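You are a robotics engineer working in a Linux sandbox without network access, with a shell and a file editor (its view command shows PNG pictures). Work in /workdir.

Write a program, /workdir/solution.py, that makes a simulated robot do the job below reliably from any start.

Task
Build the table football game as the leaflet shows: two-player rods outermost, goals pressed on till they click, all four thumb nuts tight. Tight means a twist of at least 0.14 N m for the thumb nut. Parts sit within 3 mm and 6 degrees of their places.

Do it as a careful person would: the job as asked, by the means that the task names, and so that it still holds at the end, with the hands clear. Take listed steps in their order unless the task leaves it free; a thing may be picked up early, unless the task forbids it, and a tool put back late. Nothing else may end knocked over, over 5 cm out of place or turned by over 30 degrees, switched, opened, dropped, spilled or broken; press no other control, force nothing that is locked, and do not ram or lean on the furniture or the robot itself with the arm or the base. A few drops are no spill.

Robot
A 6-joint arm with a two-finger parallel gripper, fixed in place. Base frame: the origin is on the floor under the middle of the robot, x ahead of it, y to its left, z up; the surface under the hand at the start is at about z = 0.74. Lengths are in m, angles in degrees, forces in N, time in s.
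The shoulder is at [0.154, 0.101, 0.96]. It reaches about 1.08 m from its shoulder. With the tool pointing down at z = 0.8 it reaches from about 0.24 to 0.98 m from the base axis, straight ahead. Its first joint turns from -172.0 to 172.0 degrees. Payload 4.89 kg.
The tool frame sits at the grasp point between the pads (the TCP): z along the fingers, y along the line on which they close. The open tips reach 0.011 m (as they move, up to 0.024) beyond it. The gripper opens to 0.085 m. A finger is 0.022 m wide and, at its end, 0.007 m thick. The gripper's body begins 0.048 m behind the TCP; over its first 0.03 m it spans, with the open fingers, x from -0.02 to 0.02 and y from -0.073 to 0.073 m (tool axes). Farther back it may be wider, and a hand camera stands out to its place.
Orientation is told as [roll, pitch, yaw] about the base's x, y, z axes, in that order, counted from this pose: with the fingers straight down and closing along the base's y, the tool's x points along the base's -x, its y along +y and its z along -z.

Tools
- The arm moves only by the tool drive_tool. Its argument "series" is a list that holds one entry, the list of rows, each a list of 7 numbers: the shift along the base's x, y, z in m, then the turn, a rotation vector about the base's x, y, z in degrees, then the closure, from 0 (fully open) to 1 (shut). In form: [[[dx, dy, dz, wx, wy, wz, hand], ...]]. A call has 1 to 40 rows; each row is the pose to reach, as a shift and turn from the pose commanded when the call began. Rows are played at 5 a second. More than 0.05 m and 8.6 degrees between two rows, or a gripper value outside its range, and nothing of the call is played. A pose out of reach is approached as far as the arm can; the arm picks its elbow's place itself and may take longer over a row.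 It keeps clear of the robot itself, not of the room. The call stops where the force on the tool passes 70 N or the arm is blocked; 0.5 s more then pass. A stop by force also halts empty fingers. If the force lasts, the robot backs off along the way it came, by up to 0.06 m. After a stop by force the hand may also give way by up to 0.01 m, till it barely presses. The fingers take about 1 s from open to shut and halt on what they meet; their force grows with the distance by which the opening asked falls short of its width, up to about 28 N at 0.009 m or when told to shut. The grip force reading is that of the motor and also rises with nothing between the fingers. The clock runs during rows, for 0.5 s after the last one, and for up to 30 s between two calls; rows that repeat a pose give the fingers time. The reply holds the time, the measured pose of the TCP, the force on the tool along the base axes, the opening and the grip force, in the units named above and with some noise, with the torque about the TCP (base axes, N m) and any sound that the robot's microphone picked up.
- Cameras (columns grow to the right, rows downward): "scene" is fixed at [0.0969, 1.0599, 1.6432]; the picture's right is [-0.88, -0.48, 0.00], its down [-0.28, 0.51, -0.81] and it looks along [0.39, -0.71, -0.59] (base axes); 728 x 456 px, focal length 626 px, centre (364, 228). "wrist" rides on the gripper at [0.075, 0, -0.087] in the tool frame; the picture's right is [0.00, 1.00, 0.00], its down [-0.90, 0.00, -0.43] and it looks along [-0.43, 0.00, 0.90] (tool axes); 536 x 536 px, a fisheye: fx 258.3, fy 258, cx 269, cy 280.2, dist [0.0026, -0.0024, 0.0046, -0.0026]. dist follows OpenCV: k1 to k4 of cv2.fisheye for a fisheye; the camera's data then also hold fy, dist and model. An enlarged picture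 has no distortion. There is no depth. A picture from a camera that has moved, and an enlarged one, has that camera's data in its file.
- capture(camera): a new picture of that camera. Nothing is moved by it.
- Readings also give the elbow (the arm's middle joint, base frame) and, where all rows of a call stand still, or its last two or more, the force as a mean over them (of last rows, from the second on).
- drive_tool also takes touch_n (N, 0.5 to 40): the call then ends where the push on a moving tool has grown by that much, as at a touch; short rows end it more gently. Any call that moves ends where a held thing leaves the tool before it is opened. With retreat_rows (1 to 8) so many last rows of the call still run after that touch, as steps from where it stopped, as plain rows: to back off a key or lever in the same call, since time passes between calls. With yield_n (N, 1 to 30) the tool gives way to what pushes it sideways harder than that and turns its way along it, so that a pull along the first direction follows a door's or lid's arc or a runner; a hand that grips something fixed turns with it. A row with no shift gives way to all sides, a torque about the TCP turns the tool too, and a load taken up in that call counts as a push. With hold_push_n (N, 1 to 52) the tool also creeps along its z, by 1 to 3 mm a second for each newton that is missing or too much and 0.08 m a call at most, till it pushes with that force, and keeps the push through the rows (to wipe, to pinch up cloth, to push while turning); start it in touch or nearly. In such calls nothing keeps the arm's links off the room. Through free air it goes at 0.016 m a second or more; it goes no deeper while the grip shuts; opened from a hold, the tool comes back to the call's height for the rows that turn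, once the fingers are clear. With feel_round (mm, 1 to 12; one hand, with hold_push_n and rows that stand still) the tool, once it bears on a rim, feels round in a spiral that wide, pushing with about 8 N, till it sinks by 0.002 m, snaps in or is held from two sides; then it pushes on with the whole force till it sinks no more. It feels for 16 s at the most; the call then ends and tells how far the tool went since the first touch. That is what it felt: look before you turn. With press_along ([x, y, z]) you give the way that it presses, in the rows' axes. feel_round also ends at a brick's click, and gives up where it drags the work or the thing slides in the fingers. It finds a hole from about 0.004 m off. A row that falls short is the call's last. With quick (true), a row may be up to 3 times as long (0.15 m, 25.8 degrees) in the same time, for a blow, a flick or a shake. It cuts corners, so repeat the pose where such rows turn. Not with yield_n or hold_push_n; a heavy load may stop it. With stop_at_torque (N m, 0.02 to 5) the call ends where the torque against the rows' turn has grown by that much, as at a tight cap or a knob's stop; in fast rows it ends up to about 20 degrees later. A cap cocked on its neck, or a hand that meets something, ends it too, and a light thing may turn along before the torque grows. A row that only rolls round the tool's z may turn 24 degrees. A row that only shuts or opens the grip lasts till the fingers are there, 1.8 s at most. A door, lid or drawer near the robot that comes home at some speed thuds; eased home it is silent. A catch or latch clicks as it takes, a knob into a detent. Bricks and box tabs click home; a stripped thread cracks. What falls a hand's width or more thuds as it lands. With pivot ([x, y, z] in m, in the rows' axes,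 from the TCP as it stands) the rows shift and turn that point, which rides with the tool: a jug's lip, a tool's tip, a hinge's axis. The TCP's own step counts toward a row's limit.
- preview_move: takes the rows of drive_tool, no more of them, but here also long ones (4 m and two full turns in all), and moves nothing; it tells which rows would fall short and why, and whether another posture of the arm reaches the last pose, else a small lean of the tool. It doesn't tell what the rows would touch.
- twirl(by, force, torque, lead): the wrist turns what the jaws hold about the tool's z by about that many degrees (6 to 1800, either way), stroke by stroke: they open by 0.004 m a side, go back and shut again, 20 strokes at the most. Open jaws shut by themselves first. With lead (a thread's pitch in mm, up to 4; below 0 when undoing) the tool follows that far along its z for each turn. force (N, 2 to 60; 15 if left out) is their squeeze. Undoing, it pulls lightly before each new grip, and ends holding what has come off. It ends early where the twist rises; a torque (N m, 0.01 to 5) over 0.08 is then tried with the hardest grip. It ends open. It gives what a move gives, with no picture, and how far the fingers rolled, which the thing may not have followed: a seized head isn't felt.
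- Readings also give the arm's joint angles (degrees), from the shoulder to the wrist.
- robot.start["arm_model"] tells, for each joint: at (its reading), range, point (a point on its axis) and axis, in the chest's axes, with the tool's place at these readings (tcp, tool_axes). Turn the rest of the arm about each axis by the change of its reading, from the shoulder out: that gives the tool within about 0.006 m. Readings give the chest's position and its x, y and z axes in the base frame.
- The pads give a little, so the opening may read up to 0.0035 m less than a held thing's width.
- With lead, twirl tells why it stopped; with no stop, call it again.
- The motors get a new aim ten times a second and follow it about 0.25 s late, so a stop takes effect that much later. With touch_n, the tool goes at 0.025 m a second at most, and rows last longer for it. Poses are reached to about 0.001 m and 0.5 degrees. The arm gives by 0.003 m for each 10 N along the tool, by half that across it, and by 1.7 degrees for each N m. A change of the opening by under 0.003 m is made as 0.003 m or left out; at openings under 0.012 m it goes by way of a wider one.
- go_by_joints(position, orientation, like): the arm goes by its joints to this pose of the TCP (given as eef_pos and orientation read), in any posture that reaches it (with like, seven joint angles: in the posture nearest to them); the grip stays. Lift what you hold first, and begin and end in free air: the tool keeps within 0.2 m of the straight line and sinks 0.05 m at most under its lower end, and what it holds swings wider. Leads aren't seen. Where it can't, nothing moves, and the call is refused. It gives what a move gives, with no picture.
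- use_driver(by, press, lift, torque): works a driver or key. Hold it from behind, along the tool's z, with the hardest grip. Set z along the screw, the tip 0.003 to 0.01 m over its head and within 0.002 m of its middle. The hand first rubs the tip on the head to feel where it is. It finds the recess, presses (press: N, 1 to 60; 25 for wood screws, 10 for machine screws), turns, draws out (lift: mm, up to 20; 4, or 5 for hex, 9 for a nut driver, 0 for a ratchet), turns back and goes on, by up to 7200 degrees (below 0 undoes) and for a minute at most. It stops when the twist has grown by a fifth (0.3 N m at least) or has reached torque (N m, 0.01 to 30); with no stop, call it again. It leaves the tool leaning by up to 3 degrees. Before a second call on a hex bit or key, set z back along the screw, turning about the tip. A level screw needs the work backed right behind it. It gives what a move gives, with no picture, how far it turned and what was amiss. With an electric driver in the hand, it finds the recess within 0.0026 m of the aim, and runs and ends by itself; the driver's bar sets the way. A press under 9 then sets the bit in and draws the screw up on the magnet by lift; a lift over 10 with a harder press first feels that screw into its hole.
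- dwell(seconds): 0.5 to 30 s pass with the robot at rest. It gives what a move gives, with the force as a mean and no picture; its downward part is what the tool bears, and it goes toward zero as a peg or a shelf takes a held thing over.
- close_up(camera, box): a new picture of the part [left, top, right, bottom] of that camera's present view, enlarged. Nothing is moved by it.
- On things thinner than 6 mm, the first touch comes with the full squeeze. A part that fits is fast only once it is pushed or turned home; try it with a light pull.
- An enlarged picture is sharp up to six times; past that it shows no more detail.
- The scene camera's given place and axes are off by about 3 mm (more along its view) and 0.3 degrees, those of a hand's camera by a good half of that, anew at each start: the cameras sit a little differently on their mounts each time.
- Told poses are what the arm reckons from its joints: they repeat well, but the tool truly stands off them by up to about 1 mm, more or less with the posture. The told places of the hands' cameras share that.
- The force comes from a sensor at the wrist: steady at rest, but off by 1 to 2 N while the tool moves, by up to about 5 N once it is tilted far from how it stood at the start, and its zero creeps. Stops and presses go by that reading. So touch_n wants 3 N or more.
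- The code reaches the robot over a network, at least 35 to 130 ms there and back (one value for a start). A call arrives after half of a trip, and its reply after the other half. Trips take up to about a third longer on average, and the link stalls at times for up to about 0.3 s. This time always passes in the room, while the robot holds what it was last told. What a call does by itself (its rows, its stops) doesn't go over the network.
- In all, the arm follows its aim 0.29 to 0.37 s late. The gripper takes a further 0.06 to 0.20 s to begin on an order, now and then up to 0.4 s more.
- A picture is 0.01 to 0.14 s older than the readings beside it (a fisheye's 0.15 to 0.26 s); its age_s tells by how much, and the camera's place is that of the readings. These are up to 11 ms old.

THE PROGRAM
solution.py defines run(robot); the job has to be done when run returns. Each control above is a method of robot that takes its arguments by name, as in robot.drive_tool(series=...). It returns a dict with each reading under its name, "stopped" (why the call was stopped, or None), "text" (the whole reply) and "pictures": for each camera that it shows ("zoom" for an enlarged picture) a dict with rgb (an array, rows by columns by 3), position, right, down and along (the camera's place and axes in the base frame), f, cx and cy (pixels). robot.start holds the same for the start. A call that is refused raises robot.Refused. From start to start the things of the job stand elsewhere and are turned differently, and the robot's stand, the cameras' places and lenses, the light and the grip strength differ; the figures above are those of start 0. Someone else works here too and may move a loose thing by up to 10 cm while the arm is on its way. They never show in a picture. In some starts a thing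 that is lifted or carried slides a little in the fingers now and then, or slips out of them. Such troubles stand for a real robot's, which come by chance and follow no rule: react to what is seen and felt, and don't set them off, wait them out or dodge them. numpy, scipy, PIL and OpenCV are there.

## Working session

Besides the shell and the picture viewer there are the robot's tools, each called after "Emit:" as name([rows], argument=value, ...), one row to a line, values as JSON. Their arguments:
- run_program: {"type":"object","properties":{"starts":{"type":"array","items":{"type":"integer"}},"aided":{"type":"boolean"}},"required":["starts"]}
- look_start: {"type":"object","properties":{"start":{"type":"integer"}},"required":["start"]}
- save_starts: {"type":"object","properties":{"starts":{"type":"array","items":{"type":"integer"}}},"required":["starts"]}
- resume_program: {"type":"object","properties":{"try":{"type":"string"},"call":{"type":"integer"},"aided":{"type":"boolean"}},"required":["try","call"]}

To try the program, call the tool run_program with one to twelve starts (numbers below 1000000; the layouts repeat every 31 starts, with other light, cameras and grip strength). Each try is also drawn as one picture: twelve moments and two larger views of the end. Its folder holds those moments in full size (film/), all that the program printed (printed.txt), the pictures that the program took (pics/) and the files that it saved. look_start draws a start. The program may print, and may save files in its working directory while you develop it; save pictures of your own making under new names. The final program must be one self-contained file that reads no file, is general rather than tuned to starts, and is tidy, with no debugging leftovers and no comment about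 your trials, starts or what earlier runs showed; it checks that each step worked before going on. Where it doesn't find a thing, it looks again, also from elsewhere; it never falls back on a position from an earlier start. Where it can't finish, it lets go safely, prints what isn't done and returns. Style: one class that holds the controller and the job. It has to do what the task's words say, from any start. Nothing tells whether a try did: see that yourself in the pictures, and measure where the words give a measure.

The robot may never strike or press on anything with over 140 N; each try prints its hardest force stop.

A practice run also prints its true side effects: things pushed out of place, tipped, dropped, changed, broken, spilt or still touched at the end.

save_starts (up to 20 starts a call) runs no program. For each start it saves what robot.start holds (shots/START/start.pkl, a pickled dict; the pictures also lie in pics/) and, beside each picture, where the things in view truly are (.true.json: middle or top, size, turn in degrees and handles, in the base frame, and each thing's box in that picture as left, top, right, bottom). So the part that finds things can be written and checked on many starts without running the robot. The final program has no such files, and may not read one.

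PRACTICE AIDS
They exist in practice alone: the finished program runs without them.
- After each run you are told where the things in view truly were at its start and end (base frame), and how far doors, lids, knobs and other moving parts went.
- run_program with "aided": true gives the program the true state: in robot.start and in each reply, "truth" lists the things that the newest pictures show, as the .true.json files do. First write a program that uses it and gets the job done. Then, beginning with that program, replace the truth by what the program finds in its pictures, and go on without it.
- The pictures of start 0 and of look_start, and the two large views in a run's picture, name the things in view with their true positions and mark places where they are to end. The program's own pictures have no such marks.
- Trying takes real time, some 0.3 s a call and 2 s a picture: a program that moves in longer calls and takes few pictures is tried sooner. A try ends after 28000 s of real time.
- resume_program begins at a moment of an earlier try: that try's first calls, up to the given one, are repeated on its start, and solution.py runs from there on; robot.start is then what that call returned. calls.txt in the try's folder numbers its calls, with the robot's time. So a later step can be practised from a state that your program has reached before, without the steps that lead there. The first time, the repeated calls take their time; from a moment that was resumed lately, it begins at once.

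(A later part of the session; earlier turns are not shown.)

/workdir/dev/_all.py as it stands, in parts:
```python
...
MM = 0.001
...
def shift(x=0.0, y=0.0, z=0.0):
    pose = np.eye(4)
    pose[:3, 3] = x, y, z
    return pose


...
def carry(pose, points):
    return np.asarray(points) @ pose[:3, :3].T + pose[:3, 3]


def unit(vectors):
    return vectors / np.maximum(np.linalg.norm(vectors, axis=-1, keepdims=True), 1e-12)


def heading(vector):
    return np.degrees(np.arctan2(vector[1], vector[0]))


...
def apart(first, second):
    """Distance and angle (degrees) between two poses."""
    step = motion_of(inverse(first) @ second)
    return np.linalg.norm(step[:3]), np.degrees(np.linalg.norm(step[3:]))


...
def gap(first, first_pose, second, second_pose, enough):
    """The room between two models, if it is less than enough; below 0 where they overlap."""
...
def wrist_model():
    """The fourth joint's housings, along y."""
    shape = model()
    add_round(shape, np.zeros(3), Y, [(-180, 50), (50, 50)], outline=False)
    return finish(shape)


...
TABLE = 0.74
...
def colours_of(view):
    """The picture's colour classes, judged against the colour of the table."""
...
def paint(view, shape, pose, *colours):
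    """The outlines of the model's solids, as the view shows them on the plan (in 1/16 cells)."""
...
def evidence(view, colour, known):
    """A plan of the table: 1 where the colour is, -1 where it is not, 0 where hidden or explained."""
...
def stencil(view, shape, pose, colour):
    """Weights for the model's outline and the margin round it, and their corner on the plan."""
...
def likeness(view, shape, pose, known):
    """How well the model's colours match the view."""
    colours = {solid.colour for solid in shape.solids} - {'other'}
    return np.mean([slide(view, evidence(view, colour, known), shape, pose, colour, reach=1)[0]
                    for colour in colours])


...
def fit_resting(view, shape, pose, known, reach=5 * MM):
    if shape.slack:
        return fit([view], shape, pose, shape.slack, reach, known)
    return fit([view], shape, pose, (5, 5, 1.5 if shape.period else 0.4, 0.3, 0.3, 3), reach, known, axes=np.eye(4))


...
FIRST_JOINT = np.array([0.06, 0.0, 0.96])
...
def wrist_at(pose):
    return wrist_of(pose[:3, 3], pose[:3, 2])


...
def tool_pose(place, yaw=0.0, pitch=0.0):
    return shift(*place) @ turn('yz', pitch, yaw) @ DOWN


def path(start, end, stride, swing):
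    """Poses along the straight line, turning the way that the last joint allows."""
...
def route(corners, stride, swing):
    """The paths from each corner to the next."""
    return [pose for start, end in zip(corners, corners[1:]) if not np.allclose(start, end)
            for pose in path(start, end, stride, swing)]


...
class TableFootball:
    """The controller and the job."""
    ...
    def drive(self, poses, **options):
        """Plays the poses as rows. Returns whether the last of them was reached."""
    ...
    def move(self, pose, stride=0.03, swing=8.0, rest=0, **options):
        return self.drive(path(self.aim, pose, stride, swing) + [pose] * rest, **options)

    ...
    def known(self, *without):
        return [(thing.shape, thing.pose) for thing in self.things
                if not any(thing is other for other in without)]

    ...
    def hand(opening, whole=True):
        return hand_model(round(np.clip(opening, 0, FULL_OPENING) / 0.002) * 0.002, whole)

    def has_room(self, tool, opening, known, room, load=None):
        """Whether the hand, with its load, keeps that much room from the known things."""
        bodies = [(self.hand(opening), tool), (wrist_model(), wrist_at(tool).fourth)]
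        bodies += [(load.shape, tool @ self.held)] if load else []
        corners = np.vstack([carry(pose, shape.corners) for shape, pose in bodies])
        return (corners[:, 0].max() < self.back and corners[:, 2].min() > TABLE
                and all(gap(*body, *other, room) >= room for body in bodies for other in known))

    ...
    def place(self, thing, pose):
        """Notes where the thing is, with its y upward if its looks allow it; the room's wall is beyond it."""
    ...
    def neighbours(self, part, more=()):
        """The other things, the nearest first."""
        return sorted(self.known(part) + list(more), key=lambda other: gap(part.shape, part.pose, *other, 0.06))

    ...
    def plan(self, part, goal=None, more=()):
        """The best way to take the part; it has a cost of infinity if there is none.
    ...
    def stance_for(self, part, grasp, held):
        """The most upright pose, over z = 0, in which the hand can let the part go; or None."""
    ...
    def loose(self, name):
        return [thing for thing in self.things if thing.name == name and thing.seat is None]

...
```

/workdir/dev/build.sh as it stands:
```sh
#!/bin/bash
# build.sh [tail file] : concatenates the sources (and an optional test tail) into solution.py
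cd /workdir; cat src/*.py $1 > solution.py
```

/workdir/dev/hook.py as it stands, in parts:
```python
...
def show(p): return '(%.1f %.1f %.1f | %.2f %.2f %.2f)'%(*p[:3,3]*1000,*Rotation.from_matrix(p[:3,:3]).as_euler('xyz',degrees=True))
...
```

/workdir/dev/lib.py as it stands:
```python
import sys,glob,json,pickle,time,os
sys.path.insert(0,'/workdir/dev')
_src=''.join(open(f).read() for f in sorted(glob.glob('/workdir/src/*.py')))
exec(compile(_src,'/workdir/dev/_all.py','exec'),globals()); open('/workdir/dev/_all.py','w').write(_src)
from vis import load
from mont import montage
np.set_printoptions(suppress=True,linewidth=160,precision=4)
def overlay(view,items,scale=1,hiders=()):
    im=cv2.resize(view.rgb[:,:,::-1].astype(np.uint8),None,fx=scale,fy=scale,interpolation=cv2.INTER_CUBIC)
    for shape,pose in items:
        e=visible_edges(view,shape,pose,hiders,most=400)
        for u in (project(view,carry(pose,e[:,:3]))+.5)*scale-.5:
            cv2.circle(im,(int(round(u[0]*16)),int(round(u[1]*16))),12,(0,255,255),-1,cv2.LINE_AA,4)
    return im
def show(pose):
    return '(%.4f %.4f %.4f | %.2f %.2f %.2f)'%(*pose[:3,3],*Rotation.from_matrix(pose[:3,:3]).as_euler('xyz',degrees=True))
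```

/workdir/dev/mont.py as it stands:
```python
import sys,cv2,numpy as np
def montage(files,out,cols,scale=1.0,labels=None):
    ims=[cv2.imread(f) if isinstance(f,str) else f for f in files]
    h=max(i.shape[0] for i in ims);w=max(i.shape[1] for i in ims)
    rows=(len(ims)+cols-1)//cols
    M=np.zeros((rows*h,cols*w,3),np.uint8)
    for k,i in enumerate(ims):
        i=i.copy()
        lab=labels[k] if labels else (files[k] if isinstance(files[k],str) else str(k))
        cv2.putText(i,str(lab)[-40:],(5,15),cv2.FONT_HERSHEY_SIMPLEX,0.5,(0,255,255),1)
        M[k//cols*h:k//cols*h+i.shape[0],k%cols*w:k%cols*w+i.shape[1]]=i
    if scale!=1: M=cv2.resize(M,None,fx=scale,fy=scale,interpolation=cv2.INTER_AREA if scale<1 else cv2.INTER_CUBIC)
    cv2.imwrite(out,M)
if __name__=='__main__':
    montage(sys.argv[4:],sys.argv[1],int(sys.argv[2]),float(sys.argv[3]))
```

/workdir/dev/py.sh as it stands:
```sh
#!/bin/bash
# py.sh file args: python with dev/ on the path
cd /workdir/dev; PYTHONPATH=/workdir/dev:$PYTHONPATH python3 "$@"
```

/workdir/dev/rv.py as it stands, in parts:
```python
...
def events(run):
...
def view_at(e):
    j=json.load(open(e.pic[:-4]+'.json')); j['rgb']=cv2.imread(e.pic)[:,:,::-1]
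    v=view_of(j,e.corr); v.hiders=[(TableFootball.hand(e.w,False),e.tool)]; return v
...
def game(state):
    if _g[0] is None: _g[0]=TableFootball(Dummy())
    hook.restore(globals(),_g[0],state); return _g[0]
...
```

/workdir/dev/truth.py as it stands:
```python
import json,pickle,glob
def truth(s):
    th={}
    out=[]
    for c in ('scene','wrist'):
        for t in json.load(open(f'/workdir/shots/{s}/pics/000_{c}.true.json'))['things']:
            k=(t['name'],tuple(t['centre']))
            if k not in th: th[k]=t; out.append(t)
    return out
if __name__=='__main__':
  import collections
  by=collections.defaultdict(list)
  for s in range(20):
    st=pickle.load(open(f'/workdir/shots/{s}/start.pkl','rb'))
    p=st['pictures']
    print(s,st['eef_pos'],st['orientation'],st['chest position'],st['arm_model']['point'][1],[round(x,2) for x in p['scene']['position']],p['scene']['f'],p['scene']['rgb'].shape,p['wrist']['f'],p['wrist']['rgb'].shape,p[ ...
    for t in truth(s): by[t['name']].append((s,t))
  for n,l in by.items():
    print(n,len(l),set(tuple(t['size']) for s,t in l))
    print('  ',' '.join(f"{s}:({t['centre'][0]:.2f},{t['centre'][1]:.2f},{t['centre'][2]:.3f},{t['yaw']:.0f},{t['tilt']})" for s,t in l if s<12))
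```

```bash
cd /workdir; cat dev/sm.sh; grep -nE "TROUBLE|SEARCHED|NOTHING|SAVED|back |plan cost" runs/026_start73/log.txt | sed -n '30,62p' | cut -c1-170; grep -A32 "correction" runs/026_start73/log.txt | cut -c1-100
```

```text
#!/bin/bash
# sm.sh run : one line per event of note
for r in "$@"; do echo "== $r: $(grep -c SAVED runs/$r/log.txt) saved"; awk '/^> do_step/{s=$3" "$4" "$5} /^#[0-9]/{n=$1} /FORCED|NOTHING|TROUBLE|SEARCHED|NOTFOUND|REFUSED|tight False|^> set_aside/{print NR, n, s":", $0}' runs/$r/log.txt | sed 's/  */ /g' | cut -c1-150; done
668:   plan cost 11.1 width 20.0 fits 1 tilt 10 (897.2 -349.1 740.3 | 0.00 0.00 -89.76)
687:   plan cost 0.0 width 20.0 fits 1 tilt 0 (510.0 -451.3 740.2 | 0.00 0.00 -89.76)
729:SAVED 371 cpu 80
737:   plan cost 12.4 width 20.0 fits 1 tilt 20 (978.9 -309.4 740.4 | 0.00 0.00 -89.73)
756:   plan cost 0.0 width 20.0 fits 1 tilt 0 (510.3 -450.7 740.2 | 0.00 0.00 -89.73)
799:SAVED 410 cpu 85
807:   plan cost 13.8 width 20.0 fits 1 tilt 30 (1024.5 -330.5 740.4 | 0.00 0.00 -89.86)
812:TROUBLE it is no longer between the fingers
827:   SEARCHED (1075.9 -321.8 740.3 | -0.00 -0.09 -4.99) share 0.89 n 287 merit 1.81 thumb nut v76 cpu 2
851:   SEARCHED (1076.0 -321.8 740.5 | 0.03 -0.07 -4.98) share 0.88 n 288 merit 1.78 thumb nut v81 cpu 2
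852:TROUBLE there is no way to hold it
876:   SEARCHED (1075.8 -321.8 740.4 | 0.02 -0.08 -4.98) share 0.86 n 288 merit 1.78 thumb nut v86 cpu 2
877:TROUBLE there is no way to hold it
901:   SEARCHED (1076.2 -322.0 740.2 | 0.00 -0.12 -4.99) share 0.90 n 288 merit 1.85 thumb nut v91 cpu 2
902:TROUBLE there is no way to hold it
926:   SEARCHED (1075.7 -321.8 740.4 | 0.02 -0.11 -8.69) share 0.87 n 287 merit 1.80 thumb nut v96 cpu 2
927:TROUBLE there is no way to hold it
951:   SEARCHED (1076.0 -321.8 740.3 | 0.02 -0.10 -2.49) share 0.89 n 287 merit 1.81 thumb nut v101 cpu 2
952:TROUBLE there is no way to hold it
976:   SEARCHED (1075.8 -321.8 740.4 | 0.02 -0.06 0.01) share 0.86 n 287 merit 1.80 thumb nut v106 cpu 2
977:TROUBLE there is no way to hold it
1001:   SEARCHED (1075.6 -321.6 740.4 | 0.01 -0.07 -4.98) share 0.88 n 287 merit 1.82 thumb nut v111 cpu 2
1002:TROUBLE there is no way to hold it
1026:   SEARCHED (1076.0 -321.7 740.3 | 0.02 -0.07 -4.98) share 0.85 n 287 merit 1.79 thumb nut v116 cpu 2
1027:TROUBLE there is no way to hold it
1051:   SEARCHED (1075.7 -321.7 740.4 | 0.01 -0.06 5.01) share 0.86 n 285 merit 1.78 thumb nut v121 cpu 2
1052:TROUBLE there is no way to hold it
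1076:   SEARCHED (1075.6 -321.7 740.6 | 0.03 -0.09 -6.19) share 0.87 n 288 merit 1.79 thumb nut v126 cpu 2
1077:TROUBLE there is no way to hold it
1101:   SEARCHED (1075.7 -321.7 740.5 | 0.02 -0.08 -7.49) share 0.83 n 287 merit 1.77 thumb nut v131 cpu 2
1102:TROUBLE there is no way to hold it
1126:   SEARCHED (1075.8 -321.7 740.3 | 0.03 -0.07 1.22) share 0.85 n 287 merit 1.78 thumb nut v136 cpu 2
1127:TROUBLE there is no way to hold it
  correction (0.5 1.6 -1.3 | 0.06 -0.05 -0.03) back 1.0731366090899153
   board (713.9 -211.6 759.9 | 0.06 -0.03 -89.87)
   leaflet (902.5 91.7 739.9 | 0.05 -0.01 1.29)
   rod rack (737.8 122.8 742.3 | -0.01 -0.08 99.67)
   wall rack (625.6 -643.7 740.2 | 0.01 -0.05 168.83)
   tray (834.6 309.4 739.1 | -0.02 0.08 0.14)
   peg board (649.3 610.6 740.5 | 0.00 0.01 0.01)
   red goal (609.1 306.6 738.9 | 0.06 0.03 -88.26)
   red three-player rod (521.6 162.9 778.4 | 0.25 -2.26 -2.89)
   red two-player rod (741.1 96.1 792.2 | -0.37 -0.66 -80.13)
   red score bar (649.8 443.2 739.8 | -0.02 -0.04 -86.42)
   blue goal (727.7 306.5 740.5 | 0.03 -0.06 156.03)
   blue three-player rod (724.7 193.8 791.8 | -0.18 0.01 -80.10)
   blue two-player rod (734.5 147.7 790.5 | -1.00 0.04 -80.87)
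   blue score bar (555.5 367.4 739.9 | -0.00 -0.03 112.31)
   end wall (638.2 -489.4 740.0 | -0.05 0.08 90.64)
   end wall (937.3 -515.3 740.5 | -0.05 -0.01 110.14)
   side wall (637.5 -577.0 747.6 | 0.32 0.03 168.90)
   side wall (628.6 -632.5 747.1 | 0.30 -0.05 168.84)
   top rail (617.9 -684.9 764.7 | -0.16 0.06 168.87)
   top rail (607.2 -738.3 764.4 | -0.09 0.06 168.86)
   thumb nut (901.7 -307.1 740.1 | 0.00 0.00 -89.87)
   thumb nut (896.3 -349.3 740.0 | 0.00 0.00 -89.87)
   thumb nut (979.4 -309.2 740.0 | 0.00 0.00 -89.87)
   thumb nut (1025.1 -330.3 740.0 | 0.00 0.00 -89.87)
   ball (917.5 461.3 740.0 | 0.00 0.00 -89.87)
   ball (769.4 406.7 740.0 | 0.00 0.00 -89.87)
SAVED 18 cpu 31
> do_step end wall
> pick end wall 
#19 t65.0 drive 16 {'quick': True} [637.8, -489.5, 876.2] [0.0, -0.4, 0.7] F [-0.32, -0.01, 0.23] T 
#20 capture {'camera': 'wrist'}
  view 10
```

```bash
cd /workdir; grep -nE "TROUBLE|SEARCHED|NOTHING|SAVED|NOTFOUND|plan cost|   found" runs/026_start80/log.txt | awk '/left the fingers/{c++} c>=2' | head -40 | cut -c1-170; ls runs/026_start80 | grep -E '^f' | head -20 | tr '\n' ' '
```

```text
1006:TROUBLE it has left the fingers
1022:   SEARCHED (703.8 153.2 775.8 | -60.25 26.42 68.81) share 0.81 n 1165 merit 1.65 red score bar v100 cpu 12
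1029:   NOTFOUND (703.8 153.2 775.8 | -60.25 26.42 68.81) share 0.81 n 1165
1043:   SEARCHED (703.8 153.1 775.6 | -60.13 26.18 69.12) share 0.79 n 1187 merit 1.63 red score bar v105 cpu 14
1048:   NOTFOUND (703.8 153.1 775.6 | -60.13 26.18 69.12) share 0.79 n 1187
1062:   SEARCHED (703.9 153.5 775.8 | -60.08 26.13 69.21) share 0.79 n 1187 merit 1.62 red score bar v110 cpu 13
1067:   NOTFOUND (703.9 153.5 775.8 | -60.08 26.13 69.21) share 0.79 n 1187
1081:   SEARCHED (703.9 153.3 775.8 | -60.04 26.17 69.22) share 0.81 n 1186 merit 1.65 red score bar v115 cpu 14
1086:   NOTFOUND (703.9 153.3 775.8 | -60.04 26.17 69.22) share 0.81 n 1186
1100:   SEARCHED (703.8 153.3 775.4 | -60.10 26.18 69.12) share 0.78 n 1189 merit 1.63 red score bar v120 cpu 14
1105:   NOTFOUND (703.8 153.3 775.4 | -60.10 26.18 69.12) share 0.78 n 1189
1119:   SEARCHED (703.7 153.2 775.9 | -60.24 26.28 68.93) share 0.80 n 1187 merit 1.64 red score bar v125 cpu 15
1124:   NOTFOUND (703.7 153.2 775.9 | -60.24 26.28 68.93) share 0.80 n 1187
1138:   SEARCHED (703.9 153.4 775.7 | -60.22 26.34 68.91) share 0.81 n 1184 merit 1.65 red score bar v130 cpu 15
1143:   NOTFOUND (703.9 153.4 775.7 | -60.22 26.34 68.91) share 0.81 n 1184
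1157:   SEARCHED (703.8 153.4 775.9 | -60.20 26.16 69.04) share 0.80 n 1186 merit 1.64 red score bar v135 cpu 14
1158:TROUBLE it is not seen clearly
1167:   NOTFOUND (703.8 153.4 775.9 | -60.20 26.16 69.04) share 0.80 n 1186
1181:   SEARCHED (703.7 153.2 775.6 | -60.15 26.21 69.09) share 0.82 n 1187 merit 1.65 red score bar v140 cpu 15
1186:   NOTFOUND (703.7 153.2 775.6 | -60.15 26.21 69.09) share 0.82 n 1187
1200:   SEARCHED (703.9 153.2 775.2 | -60.18 26.31 69.00) share 0.81 n 1188 merit 1.66 red score bar v145 cpu 14
1205:   NOTFOUND (703.9 153.2 775.2 | -60.18 26.31 69.00) share 0.81 n 1188
1219:   SEARCHED (703.8 153.3 775.6 | -60.04 26.08 69.31) share 0.82 n 1189 merit 1.66 red score bar v150 cpu 15
1224:   NOTFOUND (703.8 153.3 775.6 | -60.04 26.08 69.31) share 0.82 n 1189
1238:   SEARCHED (703.8 153.2 775.6 | -60.17 26.22 69.05) share 0.81 n 1187 merit 1.66 red score bar v155 cpu 15
1243:   NOTFOUND (703.8 153.2 775.6 | -60.17 26.22 69.05) share 0.81 n 1187
1257:   SEARCHED (703.7 153.3 775.6 | -60.09 26.18 69.16) share 0.80 n 1189 merit 1.64 red score bar v160 cpu 14
1262:   NOTFOUND (703.7 153.3 775.6 | -60.09 26.18 69.16) share 0.80 n 1189
1276:   SEARCHED (703.8 153.2 775.5 | -60.19 26.12 69.15) share 0.80 n 1186 merit 1.66 red score bar v165 cpu 14
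1281:   NOTFOUND (703.8 153.2 775.5 | -60.19 26.12 69.15) share 0.80 n 1186
1295:   SEARCHED (703.9 153.4 776.0 | -60.21 26.22 69.04) share 0.82 n 1186 merit 1.65 red score bar v170 cpu 14
1296:TROUBLE it is not seen clearly
1305:   NOTFOUND (703.9 153.4 776.0 | -60.21 26.22 69.04) share 0.82 n 1186
1319:   SEARCHED (703.8 153.3 775.7 | -60.19 26.24 69.03) share 0.80 n 1186 merit 1.63 red score bar v175 cpu 14
1324:   NOTFOUND (703.8 153.3 775.7 | -60.19 26.24 69.03) share 0.80 n 1186
1338:   SEARCHED (703.8 153.2 775.5 | -60.16 26.17 69.06) share 0.81 n 1187 merit 1.65 red score bar v180 cpu 14
1343:   NOTFOUND (703.8 153.2 775.5 | -60.16 26.17 69.06) share 0.81 n 1187
1357:   SEARCHED (703.8 153.2 775.5 | -60.22 26.19 69.08) share 0.79 n 1189 merit 1.64 red score bar v185 cpu 14
1362:   NOTFOUND (703.8 153.2 775.5 | -60.22 26.19 69.08) share 0.79 n 1189
1376:   SEARCHED (703.8 153.4 775.7 | -60.09 26.11 69.25) share 0.79 n 1187 merit 1.62 red score bar v190 cpu 15
f025.jpg f072.jpg f082.jpg f100.jpg f105.jpg f110.jpg f115.jpg f120.jpg f125.jpg f130.jpg f135.jpg f140.jpg f145.jpg f150.jpg f155.jpg f160.jpg f165.jpg f170.jpg f175.jpg f180.jpg 
```

```bash
cd /workdir; python3 - <<'EOF'
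import cv2,numpy as np
a=cv2.imread('runs/026_start80/f100.jpg'); b=cv2.imread('runs/026_start80/v101.jpg'); c=cv2.imread('runs/026_start73/f076.jpg'); d=cv2.imread('runs/026_start73/v072.jpg')
print(a.shape,b.shape,c.shape,None if d is None else d.shape)
import glob; print(sorted(glob.glob('runs/026_start73/v07*')))
r=np.vstack([a,c]); b=cv2.resize(b,(880,880))
cv2.imwrite('dev/a.png',np.hstack([r,b]))
EOF
sed -n 1023,1030p runs/026_start80/log.txt | cut -c1-200; sed -n 800,832p runs/026_start73/log.txt | cut -c1-200
```

```text
(440, 1320, 3) (858, 858, 3) (440, 1320, 3) None
['runs/026_start73/v070.jpg', 'runs/026_start73/v071.jpg', 'runs/026_start73/v077.jpg']
> do_step red score bar
> pick red score bar 
#527 t1645.4 drive 11 {'quick': True} [624.1, 211.3, 826.6] [-38.3, -43.4, 7.6] F [0.32, 0.29, 1.03] T [0.11, 0.16, -0.06] w34.3 g0  
#528 capture {'camera': 'wrist'}
  view 101
> locate red score bar 
   NOTFOUND (703.8 153.2 775.8 | -60.25 26.42 68.81) share 0.81 n 1165
> search_for   
> do_step thumb nut
> pick thumb nut 
#411 t1227.6 drive 12 {'quick': True} [982.1, -305.5, 842.9] [0.1, -29.9, -29.8] F [-0.7, -2.32, -0.44] T [0.24, -0.11, 0.16] w38.3 g0  
#412 capture {'camera': 'wrist'}
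  view 71
> locate thumb nut 
   found (1024.5 -330.5 740.4 | 0.00 0.00 -89.86) share 0.87 n 95
   plan cost 13.8 width 20.0 fits 1 tilt 30 (1024.5 -330.5 740.4 | 0.00 0.00 -89.86)
#413 t1232.3 drive 15 {'touch_n': 7} [1018.1, -326.6, 769.2] [0.1, -29.8, -29.8] F [-0.9, -2.1, 0.0] T [0.26, -0.15, 0.16] w38.3 g0  
#414 capture {'camera': 'wrist'}
  view 72
   preclose (1024.7 -327.9 740.3 | 0.00 -0.00 -89.86) share 0.00 n 94
TROUBLE it is no longer between the fingers
#415 t1233.7 drive 3  [981.0, -306.2, 842.7] [0.1, -30.0, -29.8] F [-0.5, -2.7, -0.9] T [0.31, -0.16, 0.18] w38.3 g0  
> search_for   
#416 t1236.2 drive 9 {'quick': True} [949.8, -313.5, 949.8] [6.6, -29.4, -32.3] F [-0.9, -1.29, -0.41] T [0.22, -0.11, 0.12] w85.3 g0  
#417 capture {'camera': 'wrist'}
  view 73
#418 t1239.0 drive 9 {'quick': True} [1008.5, -310.6, 876.3] [9.9, -39.2, -33.1] F [-0.91, -1.93, -0.35] T [0.21, -0.11, 0.19] w85.3 g0  
#419 capture {'camera': 'wrist'}
  view 74
#420 t1241.4 drive 8 {'quick': True} [1000.9, -371.1, 863.9] [33.0, -34.2, -30.8] F [-1.15, -0.14, 0.13] T [0.0, -0.12, -0.06] w85.3 g0  
#421 capture {'camera': 'wrist'}
  view 75
#422 t1244.7 drive 12 {'quick': True} [965.7, -159.8, 980.7] [-14.5, -44.0, -33.1] F [-1.48, -3.6, -0.2] T [0.37, -0.14, 0.29] w85.3 g0  
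#423 capture {'camera': 'wrist'}
  view 76
   SEARCHED (1075.9 -321.8 740.3 | -0.00 -0.09 -4.99) share 0.89 n 287 merit 1.81 thumb nut v76 cpu 2
> recover
#424 t1249.1 drive 8  [965.7, -160.0, 1010.4] [-14.4, -44.0, -33.1] F [-0.81, -3.45, -0.75] T [0.33, -0.19, 0.29] w85.3 g0  
> do_step thumb nut
> pick thumb nut 
#425 t1252.5 drive 13 {'quick': True} [1003.6, -308.4, 887.9] [9.7, -39.0, -33.0] F [-0.87, -2.14, -0.29] T [0.25, -0.12, 0.23] w85.3 g0  [ WARN:0@0.017] global loadsave.cpp:275 findDecoder imread_('runs/026_start73/v072.jpg'): can't open/read file: check file path/integrity
```

View /workdir/dev/a.png

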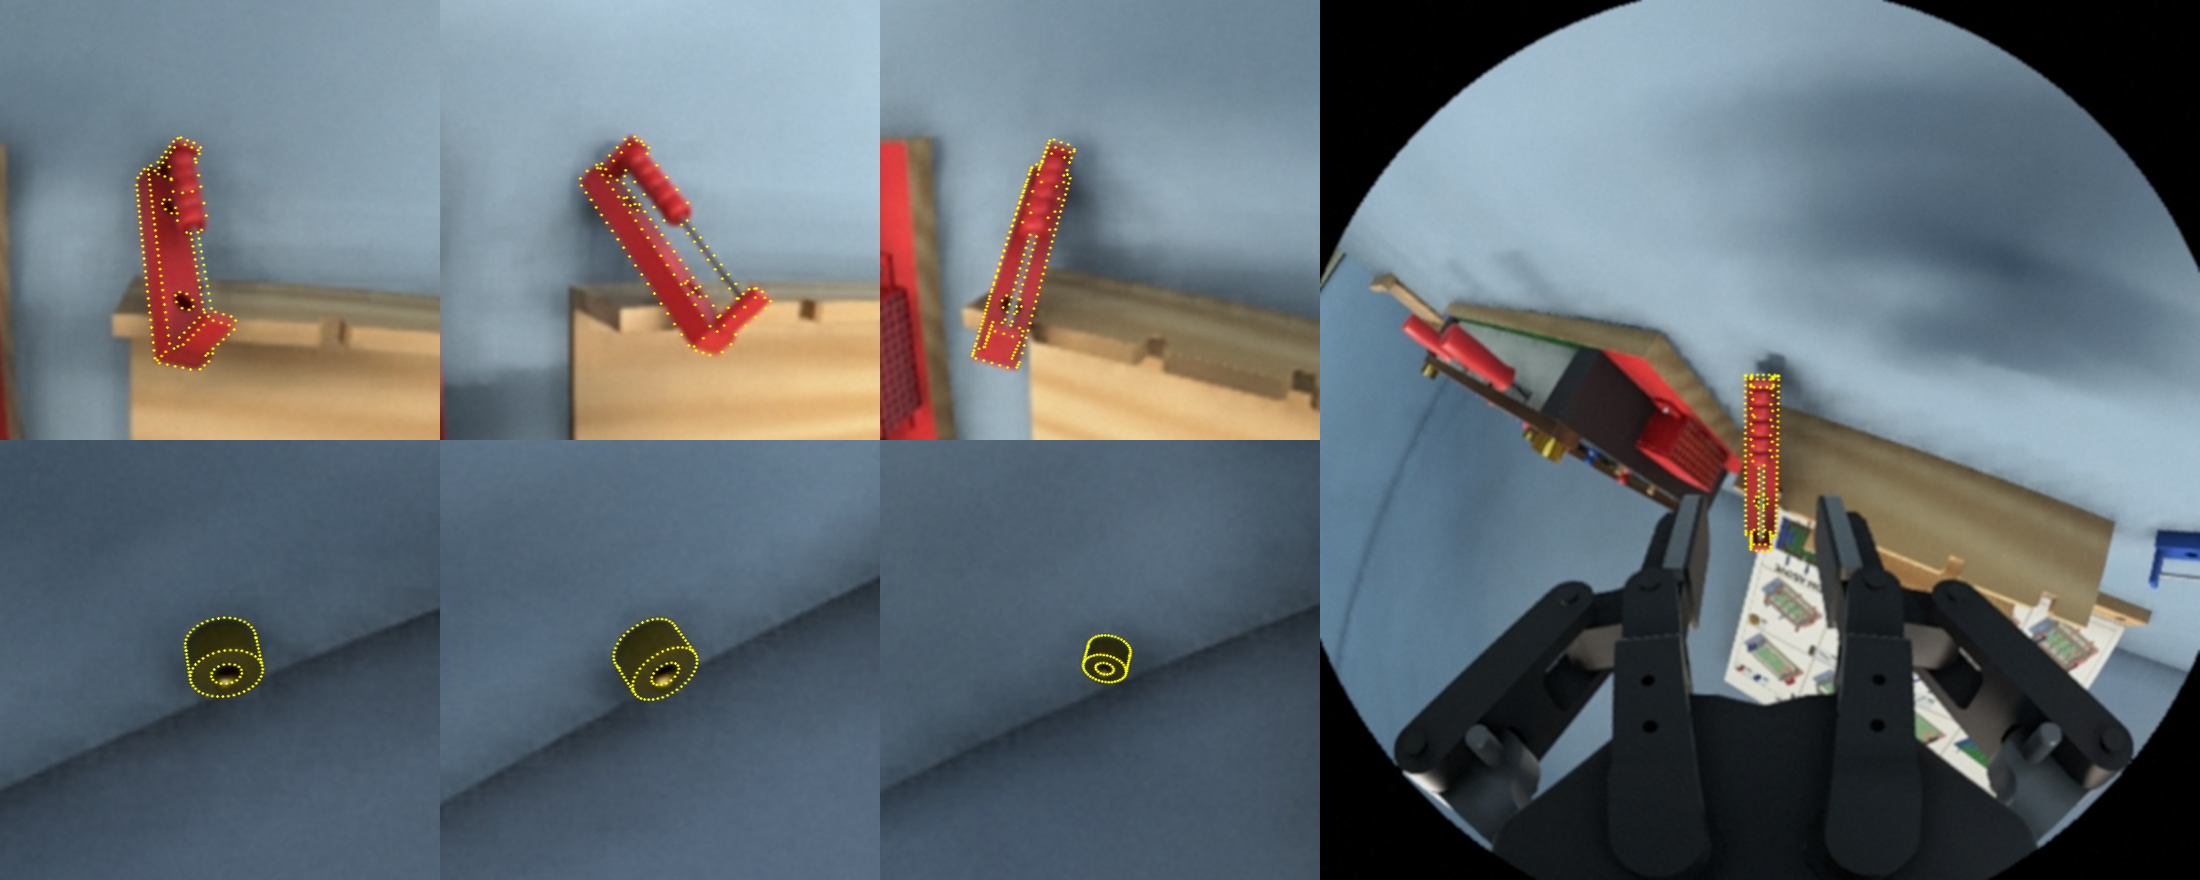

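```bash
cd /workdir; cat dev/rv.py; cat > /tmp/n.py <<'EOF'
from rv import *
from collections import Counter
g=game('/workdir/runs/026_start73/state410.pkl')
part=g.loose('thumb nut')[0]
g.place(part,shift(1.0759,-0.3218,0.7403)); print(g.back)
why=Counter(); others=g.neighbours(part)
for gr in g.kinds['thumb nut'].grasps:
    tool=part.pose@gr.tool
    lacking = TABLE + MM - carry(tool, g.hand(gr.width).corners)[:, 2].min()
    tool = shift(z=np.clip(lacking, 0, 4 * MM)) @ tool
    hover = tool @ shift(z=-g.HOVER)
    if tool[2,2]>-0.55: why['tilt']+=1; continue
    if not all(map(reachable,(tool,shift(z=.04)@tool,hover))): why['reach']+=1; continue
    c=carry(tool,g.hand(gr.width+.008).corners)
    print(round(gr.cost,1),gr.fits,'tilt %.0f'%np.degrees(np.arccos(-tool[2,2])),'stretch %.3f'%wrist_at(tool).stretch,'xmax %.4f zmin %.4f'%(c[:,0].max(),c[:,2].min()),g.has_room(tool,gr.width+.008,others,1.5*MM),g.has_room(tool,gr.width+.008,[(part.shape,part.pose)],MM), g.stance_for(part,gr,gr.held) is not None)
print(why)
EOF
dev/py.sh /tmp/n.py | head -50
```

```text
"""Views and events of a finished run."""
from lib import *
import re,hook
def events(run):
    d='/workdir/runs/%s/'%run; st=sorted(glob.glob(d+'state*.pkl'),key=lambda f:int(re.findall(r'\d+',f)[-1]))
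    corr=pickle.load(open(st[0],'rb'))['correction'] if st else np.eye(4)
    pics=sorted(f for f in glob.glob(d+'pics/*_wrist.png') if not os.path.basename(f).startswith('000'))
    out=[]; step=''; tool=None; n=0; state=None
    for l in open(d+'log.txt'):
        m=re.match(r'#\d+ t[\d.]+ .*?\[([-\d., ]+)\] \[([-\d., ]+)\] F.* w([\d.]+)',l)
        if m: tool=shift(*np.array(eval(m[1]))*MM)@turn('xyz',*eval(m[2]))@DOWN; w=float(m[3])*MM
        if l.startswith('> do_step'): step=l[10:].strip()
        if l.startswith('SAVED'): state=d+'state%s.pkl'%l.split()[1]
        if l.startswith('  view'): n=int(l.split()[1])
        m=re.match(r'\s+(found|NOTFOUND|preclose|held|off|board|SEARCHED) \(([-\d. ]+)\|([-\d. ]+)\)',l)
        if m and n:
            p=shift(*np.array(m[2].split(),float)*MM)@turn('xyz',*np.array(m[3].split(),float))
            out.append(Record(kind=m[1],pose=p,step=step,n=n,tool=tool,w=w,state=state,pic=pics[n-1] if n<=len(pics) else None,corr=corr,line=l.strip(),run=run))
    return out
def view_at(e):
    j=json.load(open(e.pic[:-4]+'.json')); j['rgb']=cv2.imread(e.pic)[:,:,::-1]
    v=view_of(j,e.corr); v.hiders=[(TableFootball.hand(e.w,False),e.tool)]; return v
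class Dummy:
    start={'eef_pos':[.4,0,1],'orientation':[0,0,0],'force':[0,0,0],'ft_torque':[0,0,0],'width':.085}
_g=[None]
def game(state):
    if _g[0] is None: _g[0]=TableFootball(Dummy())
    hook.restore(globals(),_g[0],state); return _g[0]
def rng(s): return range(s) if isinstance(s,int) else s
1.0979499717101977
5.0 True tilt 50 stretch 0.801 xmax 1.0937 zmin 0.7431 False True True
6.3 True tilt 50 stretch 0.803 xmax 1.0962 zmin 0.7431 False True True
Counter({'reach': 734, 'tilt': 516})
```

```bash
cd /workdir; cat > /tmp/n.py <<'EOF'
from rv import *
for st in ('state410.pkl','state18.pkl'):
    g=game('/workdir/runs/026_start73/'+st)
    part=g.loose('thumb nut')[-1]
    g.place(part,shift(1.0759,-0.3218,0.7403)); print(g.back)
    for gr in g.kinds['thumb nut'].grasps:
        tool=part.pose@gr.tool
        hover = tool @ shift(z=-g.HOVER)
        if tool[2,2]>-0.55 or not all(map(reachable,(tool,shift(z=.04)@tool,hover))): continue
        for nm,b in (('hand',(g.hand(.028),tool)),('wrist',(wrist_model(),wrist_at(tool).fourth))):
            print(nm,[(t.name,round(gap(*b,t.shape,t.pose,.02),4)) for t in g.things if t is not part and gap(*b,t.shape,t.pose,.02)<.01], carry(b[1],b[0].corners)[:,2].min().round(3))
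    print(g.plan(part,None).cost)
EOF
dev/py.sh /tmp/n.py; cat > /tmp/m.py <<'EOF'
from lib import *
from truth import truth
for s in range(20):
    T=truth(s)
    print(s,[ (t['name'][:5],t['centre'][0],t['centre'][1]) for t in T if t['centre'][0]>0.93 and 'leaf' not in t['name']], [ (t['name'],t['centre'],t['size']) for t in T if 'leaf' in t['name'] or 'table' in t['name'] or 'wall'==t['name']])
EOF
dev/py.sh /tmp/m.py | cut -c1-260
```

```text
1.0979499717101977
hand [] 0.743
wrist [('board', np.float64(-0.0151)), ('red three-player rod', np.float64(-0.0069)), ('blue goal', np.float64(0.0033)), ('blue three-player rod', np.float64(-0.0017)), ('blue two-player rod', np.float64(-0.0077)), ('end wall', np.float64(-0.0121)), ('side wall', np.float64(-0.0123)), ('top rail', np.float64(-0.0219)), ('thumb nut', np.float64(-0.0228))] 0.797
hand [] 0.743
wrist [('board', np.float64(-0.0169)), ('red three-player rod', np.float64(-0.0071)), ('blue goal', np.float64(0.0033)), ('blue three-player rod', np.float64(-0.0017)), ('blue two-player rod', np.float64(-0.007)), ('end wall', np.float64(-0.0119)), ('side wall', np.float64(-0.0122)), ('top rail', np.float64(-0.0219)), ('thumb nut', np.float64(-0.0246))] 0.797
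inf
1.097949974521262
hand [('thumb nut', np.float64(0.0088))] 0.743
wrist [('board', np.float64(-0.0156))] 0.797
hand [] 0.743
wrist [('board', np.float64(-0.0174))] 0.797
inf
0 [('end w', 0.977, -0.25)] []
1 [] []
2 [] []
3 [] []
4 [] []
5 [] []
6 [] []
7 [('end w', 0.96, -0.263)] []
8 [] []
9 [('end w', 0.979, -0.426)] []
10 [] []
11 [('end w', 0.937, -0.514)] []
12 [] []
13 [] []
14 [] []
15 [] []
16 [('end w', 0.936, -0.249)] []
17 [] []
18 [('end w', 1.043, -0.271)] []
19 [('end w', 0.97, -0.369)] []
```

```bash
cd /workdir; cat > /tmp/n.py <<'EOF'
from rv import *
E=[e for e in events('026_start80') if e.kind=='NOTFOUND'][0]
print(E.state,E.n)
g=game(E.state); v=view_at(E); part=g.loose('red score bar')[0]; part.pose=E.pose; kn=g.known(part)
print(show(v.pose))
p,sh,n=fit_resting(v,part.shape,part.pose,kn); print(show(p),sh,n,likeness(v,part.shape,p,kn))
pl=evidence(v,'red',kn); w,c=stencil(v,part.shape,p,'red'); print(c,w.shape)
im=np.uint8(np.dstack([pl*127+127]*3))
for o in paint(v,part.shape,p): cv2.polylines(im,[o],True,(0,0,255),1,cv2.LINE_AA,4)
m=colours_of(v)['red']
cv2.imwrite('a.png',np.hstack([cv2.resize(im[400:600,200:400],(536,536)),np.uint8(np.dstack([m*255]*3))]))
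print(g.plan(part,g.pitch.pose@g.steps[16].seat).cost)
EOF
dev/py.sh /tmp/n.py
```

```text
/workdir/runs/026_start80/state371.pkl 78
(0.6392 0.2599 0.9663 | 149.16 24.21 90.82)
(0.7500 -0.3600 0.7400 | 0.00 0.00 -89.76) 0.0 0 0.017700860276818275
[276 282] (44, 48)
0.19311581879814801
```

View /workdir/dev/a.png

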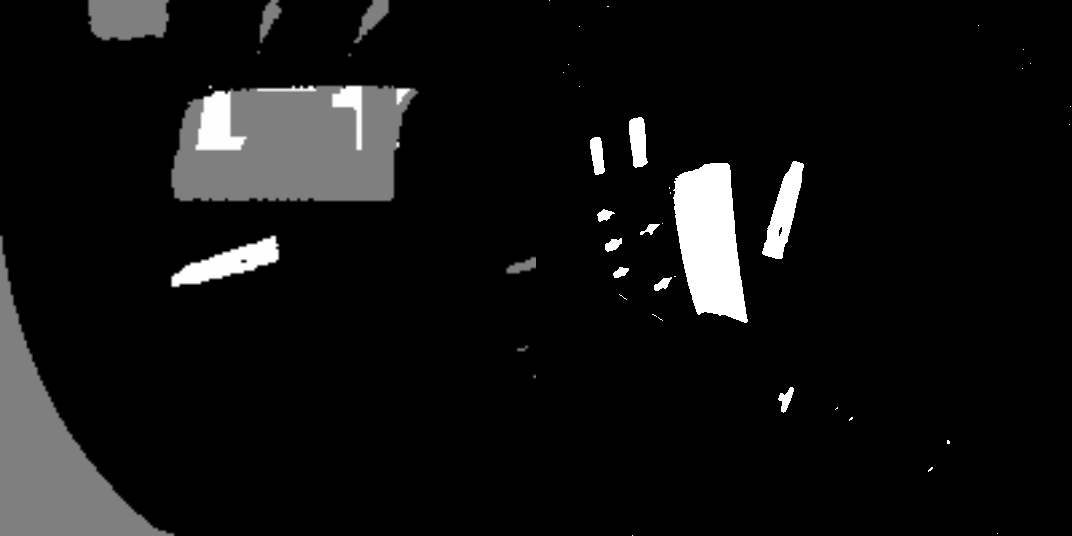

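```bash
cd /workdir; ls runs/026_start80/pics | wc -l; ls runs/026_start80/pics | sed -n '1,8p;196,206p' | tr '\n' ' '; grep -nE "TROUBLE|SEARCHED|NOTHING|SAVED|NOTFOUND|plan cost|   found|set_aside|drag" runs/026_start80/log.txt | awk -F: '$1>700 && $1<1010' | cut -c1-150
```

```text
1254
000_scene.json 000_scene.png 000_wrist.json 000_wrist.png 003_wrist.json 003_wrist.png 005_wrist.json 005_wrist.png 1158_wrist.png 1160_wrist.json 1160_wrist.png 1162_wrist.json 1162_wrist.png 1166_wrist.json 1166_wrist.png 1168_wrist.json 1168_wrist.png 1170_wrist.json 1170_wrist.png 706:   found (627.3 -331.6 740.3 | 0.00 0.00 -89.74) share 0.85 n 94
707:   plan cost 0.0 width 20.0 fits 1 tilt 0 (627.3 -331.6 740.3 | 0.00 0.00 -89.74)
750:SAVED 371 cpu 102
757:   found (966.5 -128.7 740.3 | 0.00 0.00 -89.76) share 0.89 n 95
758:   plan cost 11.1 width 20.0 fits 1 tilt 10 (966.5 -128.7 740.3 | 0.00 0.00 -89.76)
764:> set_aside 
776:   NOTFOUND (750.0 -360.0 740.0 | 0.00 0.00 -89.76) share 0.52 n 94
790:   SEARCHED (749.2 -360.9 739.8 | -0.09 0.02 -4.99) share 0.81 n 282 merit 1.71 thumb nut v82 cpu 2
795:   found (749.5 -360.3 740.1 | 0.00 0.00 -89.76) share 0.82 n 94
796:   plan cost 0.0 width 20.0 fits 1 tilt 0 (749.5 -360.3 740.1 | 0.00 0.00 -89.76)
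841:SAVED 422 cpu 116
848:   found (946.0 -325.5 740.4 | 0.00 0.00 -89.73) share 0.83 n 95
849:   plan cost 11.1 width 20.0 fits 1 tilt 10 (946.0 -325.5 740.4 | 0.00 0.00 -89.73)
855:> set_aside 
867:   found (750.0 -360.1 740.1 | 0.00 0.00 -89.73) share 0.61 n 94
868:   plan cost 0.0 width 20.0 fits 1 tilt 0 (750.0 -360.1 740.1 | 0.00 0.00 -89.73)
915:SAVED 465 cpu 123
922:   found (920.3 -116.7 739.8 | 0.00 0.00 -89.84) share 0.82 n 94
923:> drag_clear thumb nut
935:TROUBLE it had to be dragged clear
944:   found (930.8 -132.4 740.0 | 0.00 0.00 -89.84) share 0.70 n 94
945:   plan cost 0.0 width 20.0 fits 1 tilt 0 (930.8 -132.4 740.0 | 0.00 0.00 -89.84)
990:SAVED 511 cpu 128
997:   found (540.8 528.2 739.8 | 0.04 -0.03 103.37) share 0.91 n 363
998:   plan cost 0.0 width 16.0 fits 1 tilt 0 (540.8 528.2 739.8 | 0.04 -0.03 103.37)
1006:TROUBLE it has left the fingers
```

```bash
cd /workdir; sed -i "s|pics=sorted(f for f in glob.glob(d+'pics/\*_wrist.png') if not os.path.basename(f).startswith('000'))|pics=sorted((f for f in glob.glob(d+'pics/*_wrist.png') if not os.path.basename(f).startswith('000')),key=lambda f:int(os.path.basename(f).split('_')[0]))|" dev/rv.py; sed -i "s/if e.kind=='NOTFOUND'\]\[0\]/if e.kind=='NOTFOUND'][1]/" /tmp/n.py; dev/py.sh /tmp/n.py
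```

```text
/workdir/runs/026_start80/state511.pkl 101
(0.5127 0.2531 0.8262 | 104.22 26.70 69.18)
(0.7054 0.1530 0.7758 | -60.18 26.22 68.80) 0.8264462809917356 363 0.048915017396211624
[253  95] (400, 400)
5.210041387180525
```

View /workdir/dev/a.png

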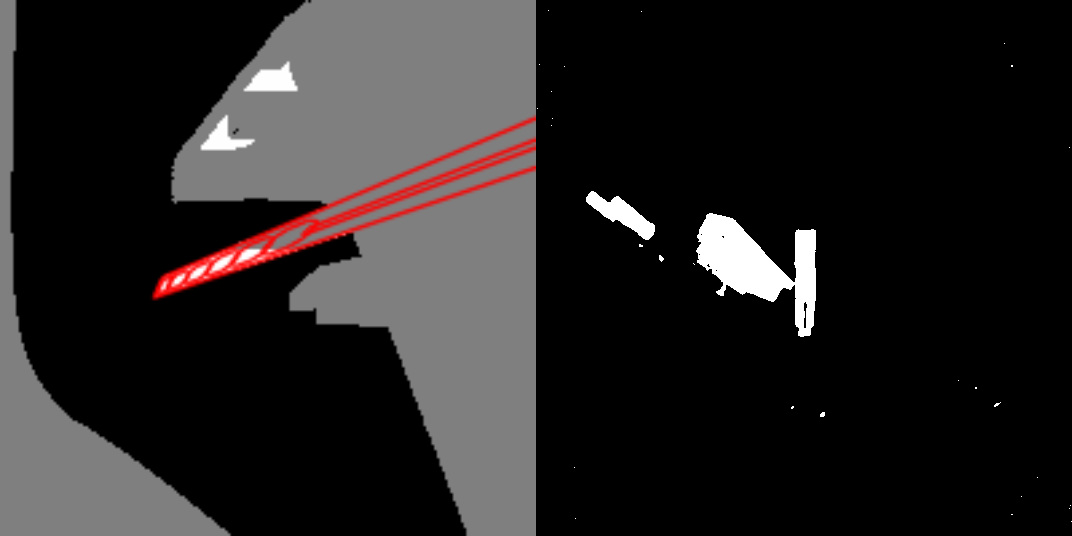

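```bash
cd /workdir; cat > dev/t5.py <<'EOF'


def run(robot):
    g=TableFootball(robot)
    def at(stretch,y=-0.32,lean=40,z=0.95):
        d=unit(np.array([1.07,y,0])-FIRST_JOINT*[1,1,0])
        for r in np.arange(0.8,1.2,0.0002):
            p=FIRST_JOINT*[1,1,0]+d*r+z*Z
            pose=tool_pose(p,heading(d)-9,-lean)
            if wrist_at(pose).stretch>=stretch: return pose
    g.move(at(0.70),0.03); g.move(at(0.79),0.02,rest=2)
    for s in (0.80,0.805,0.808,0.811,0.813,0.815,0.817,0.82):
        p=at(s); t=g.reading['time']; ok=g.move(p,0.005,rest=2,touch_n=7)
        print(s,ok,'err %.1f mm %.2f deg'%(apart(p,g.tool())[0]*1000,apart(p,g.tool())[1]),'dt %.1f'%(g.reading['time']-t),g.reading['joint angles'],g.reading['stopped'],g.reading['force'])
    g.move(at(0.75),0.01,rest=2)
    for s in (0.811,0.814):
        p=at(s); t=g.reading['time']; ok=g.drive(path(g.aim,p@shift(z=-0.06),0.01,3)+path(p@shift(z=-0.06),p,0.005,3),touch_n=7)
        print('in',s,ok,'err %.1f mm %.2f deg'%(apart(p,g.tool())[0]*1000,apart(p,g.tool())[1]),'dt %.1f'%(g.reading['time']-t),g.reading['joint angles'],g.reading['stopped'])
        q=shift(z=0.04)@p; ok=g.drive(route([p,q],0.015,8)+[q]*2,quick=True); print(' up',ok,wrist_at(q).stretch,apart(q,g.tool()),g.reading['stopped'])
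        g.move(at(0.75),0.01,rest=2)
EOF
dev/build.sh dev/t5.py
```

```text
(no output)
```

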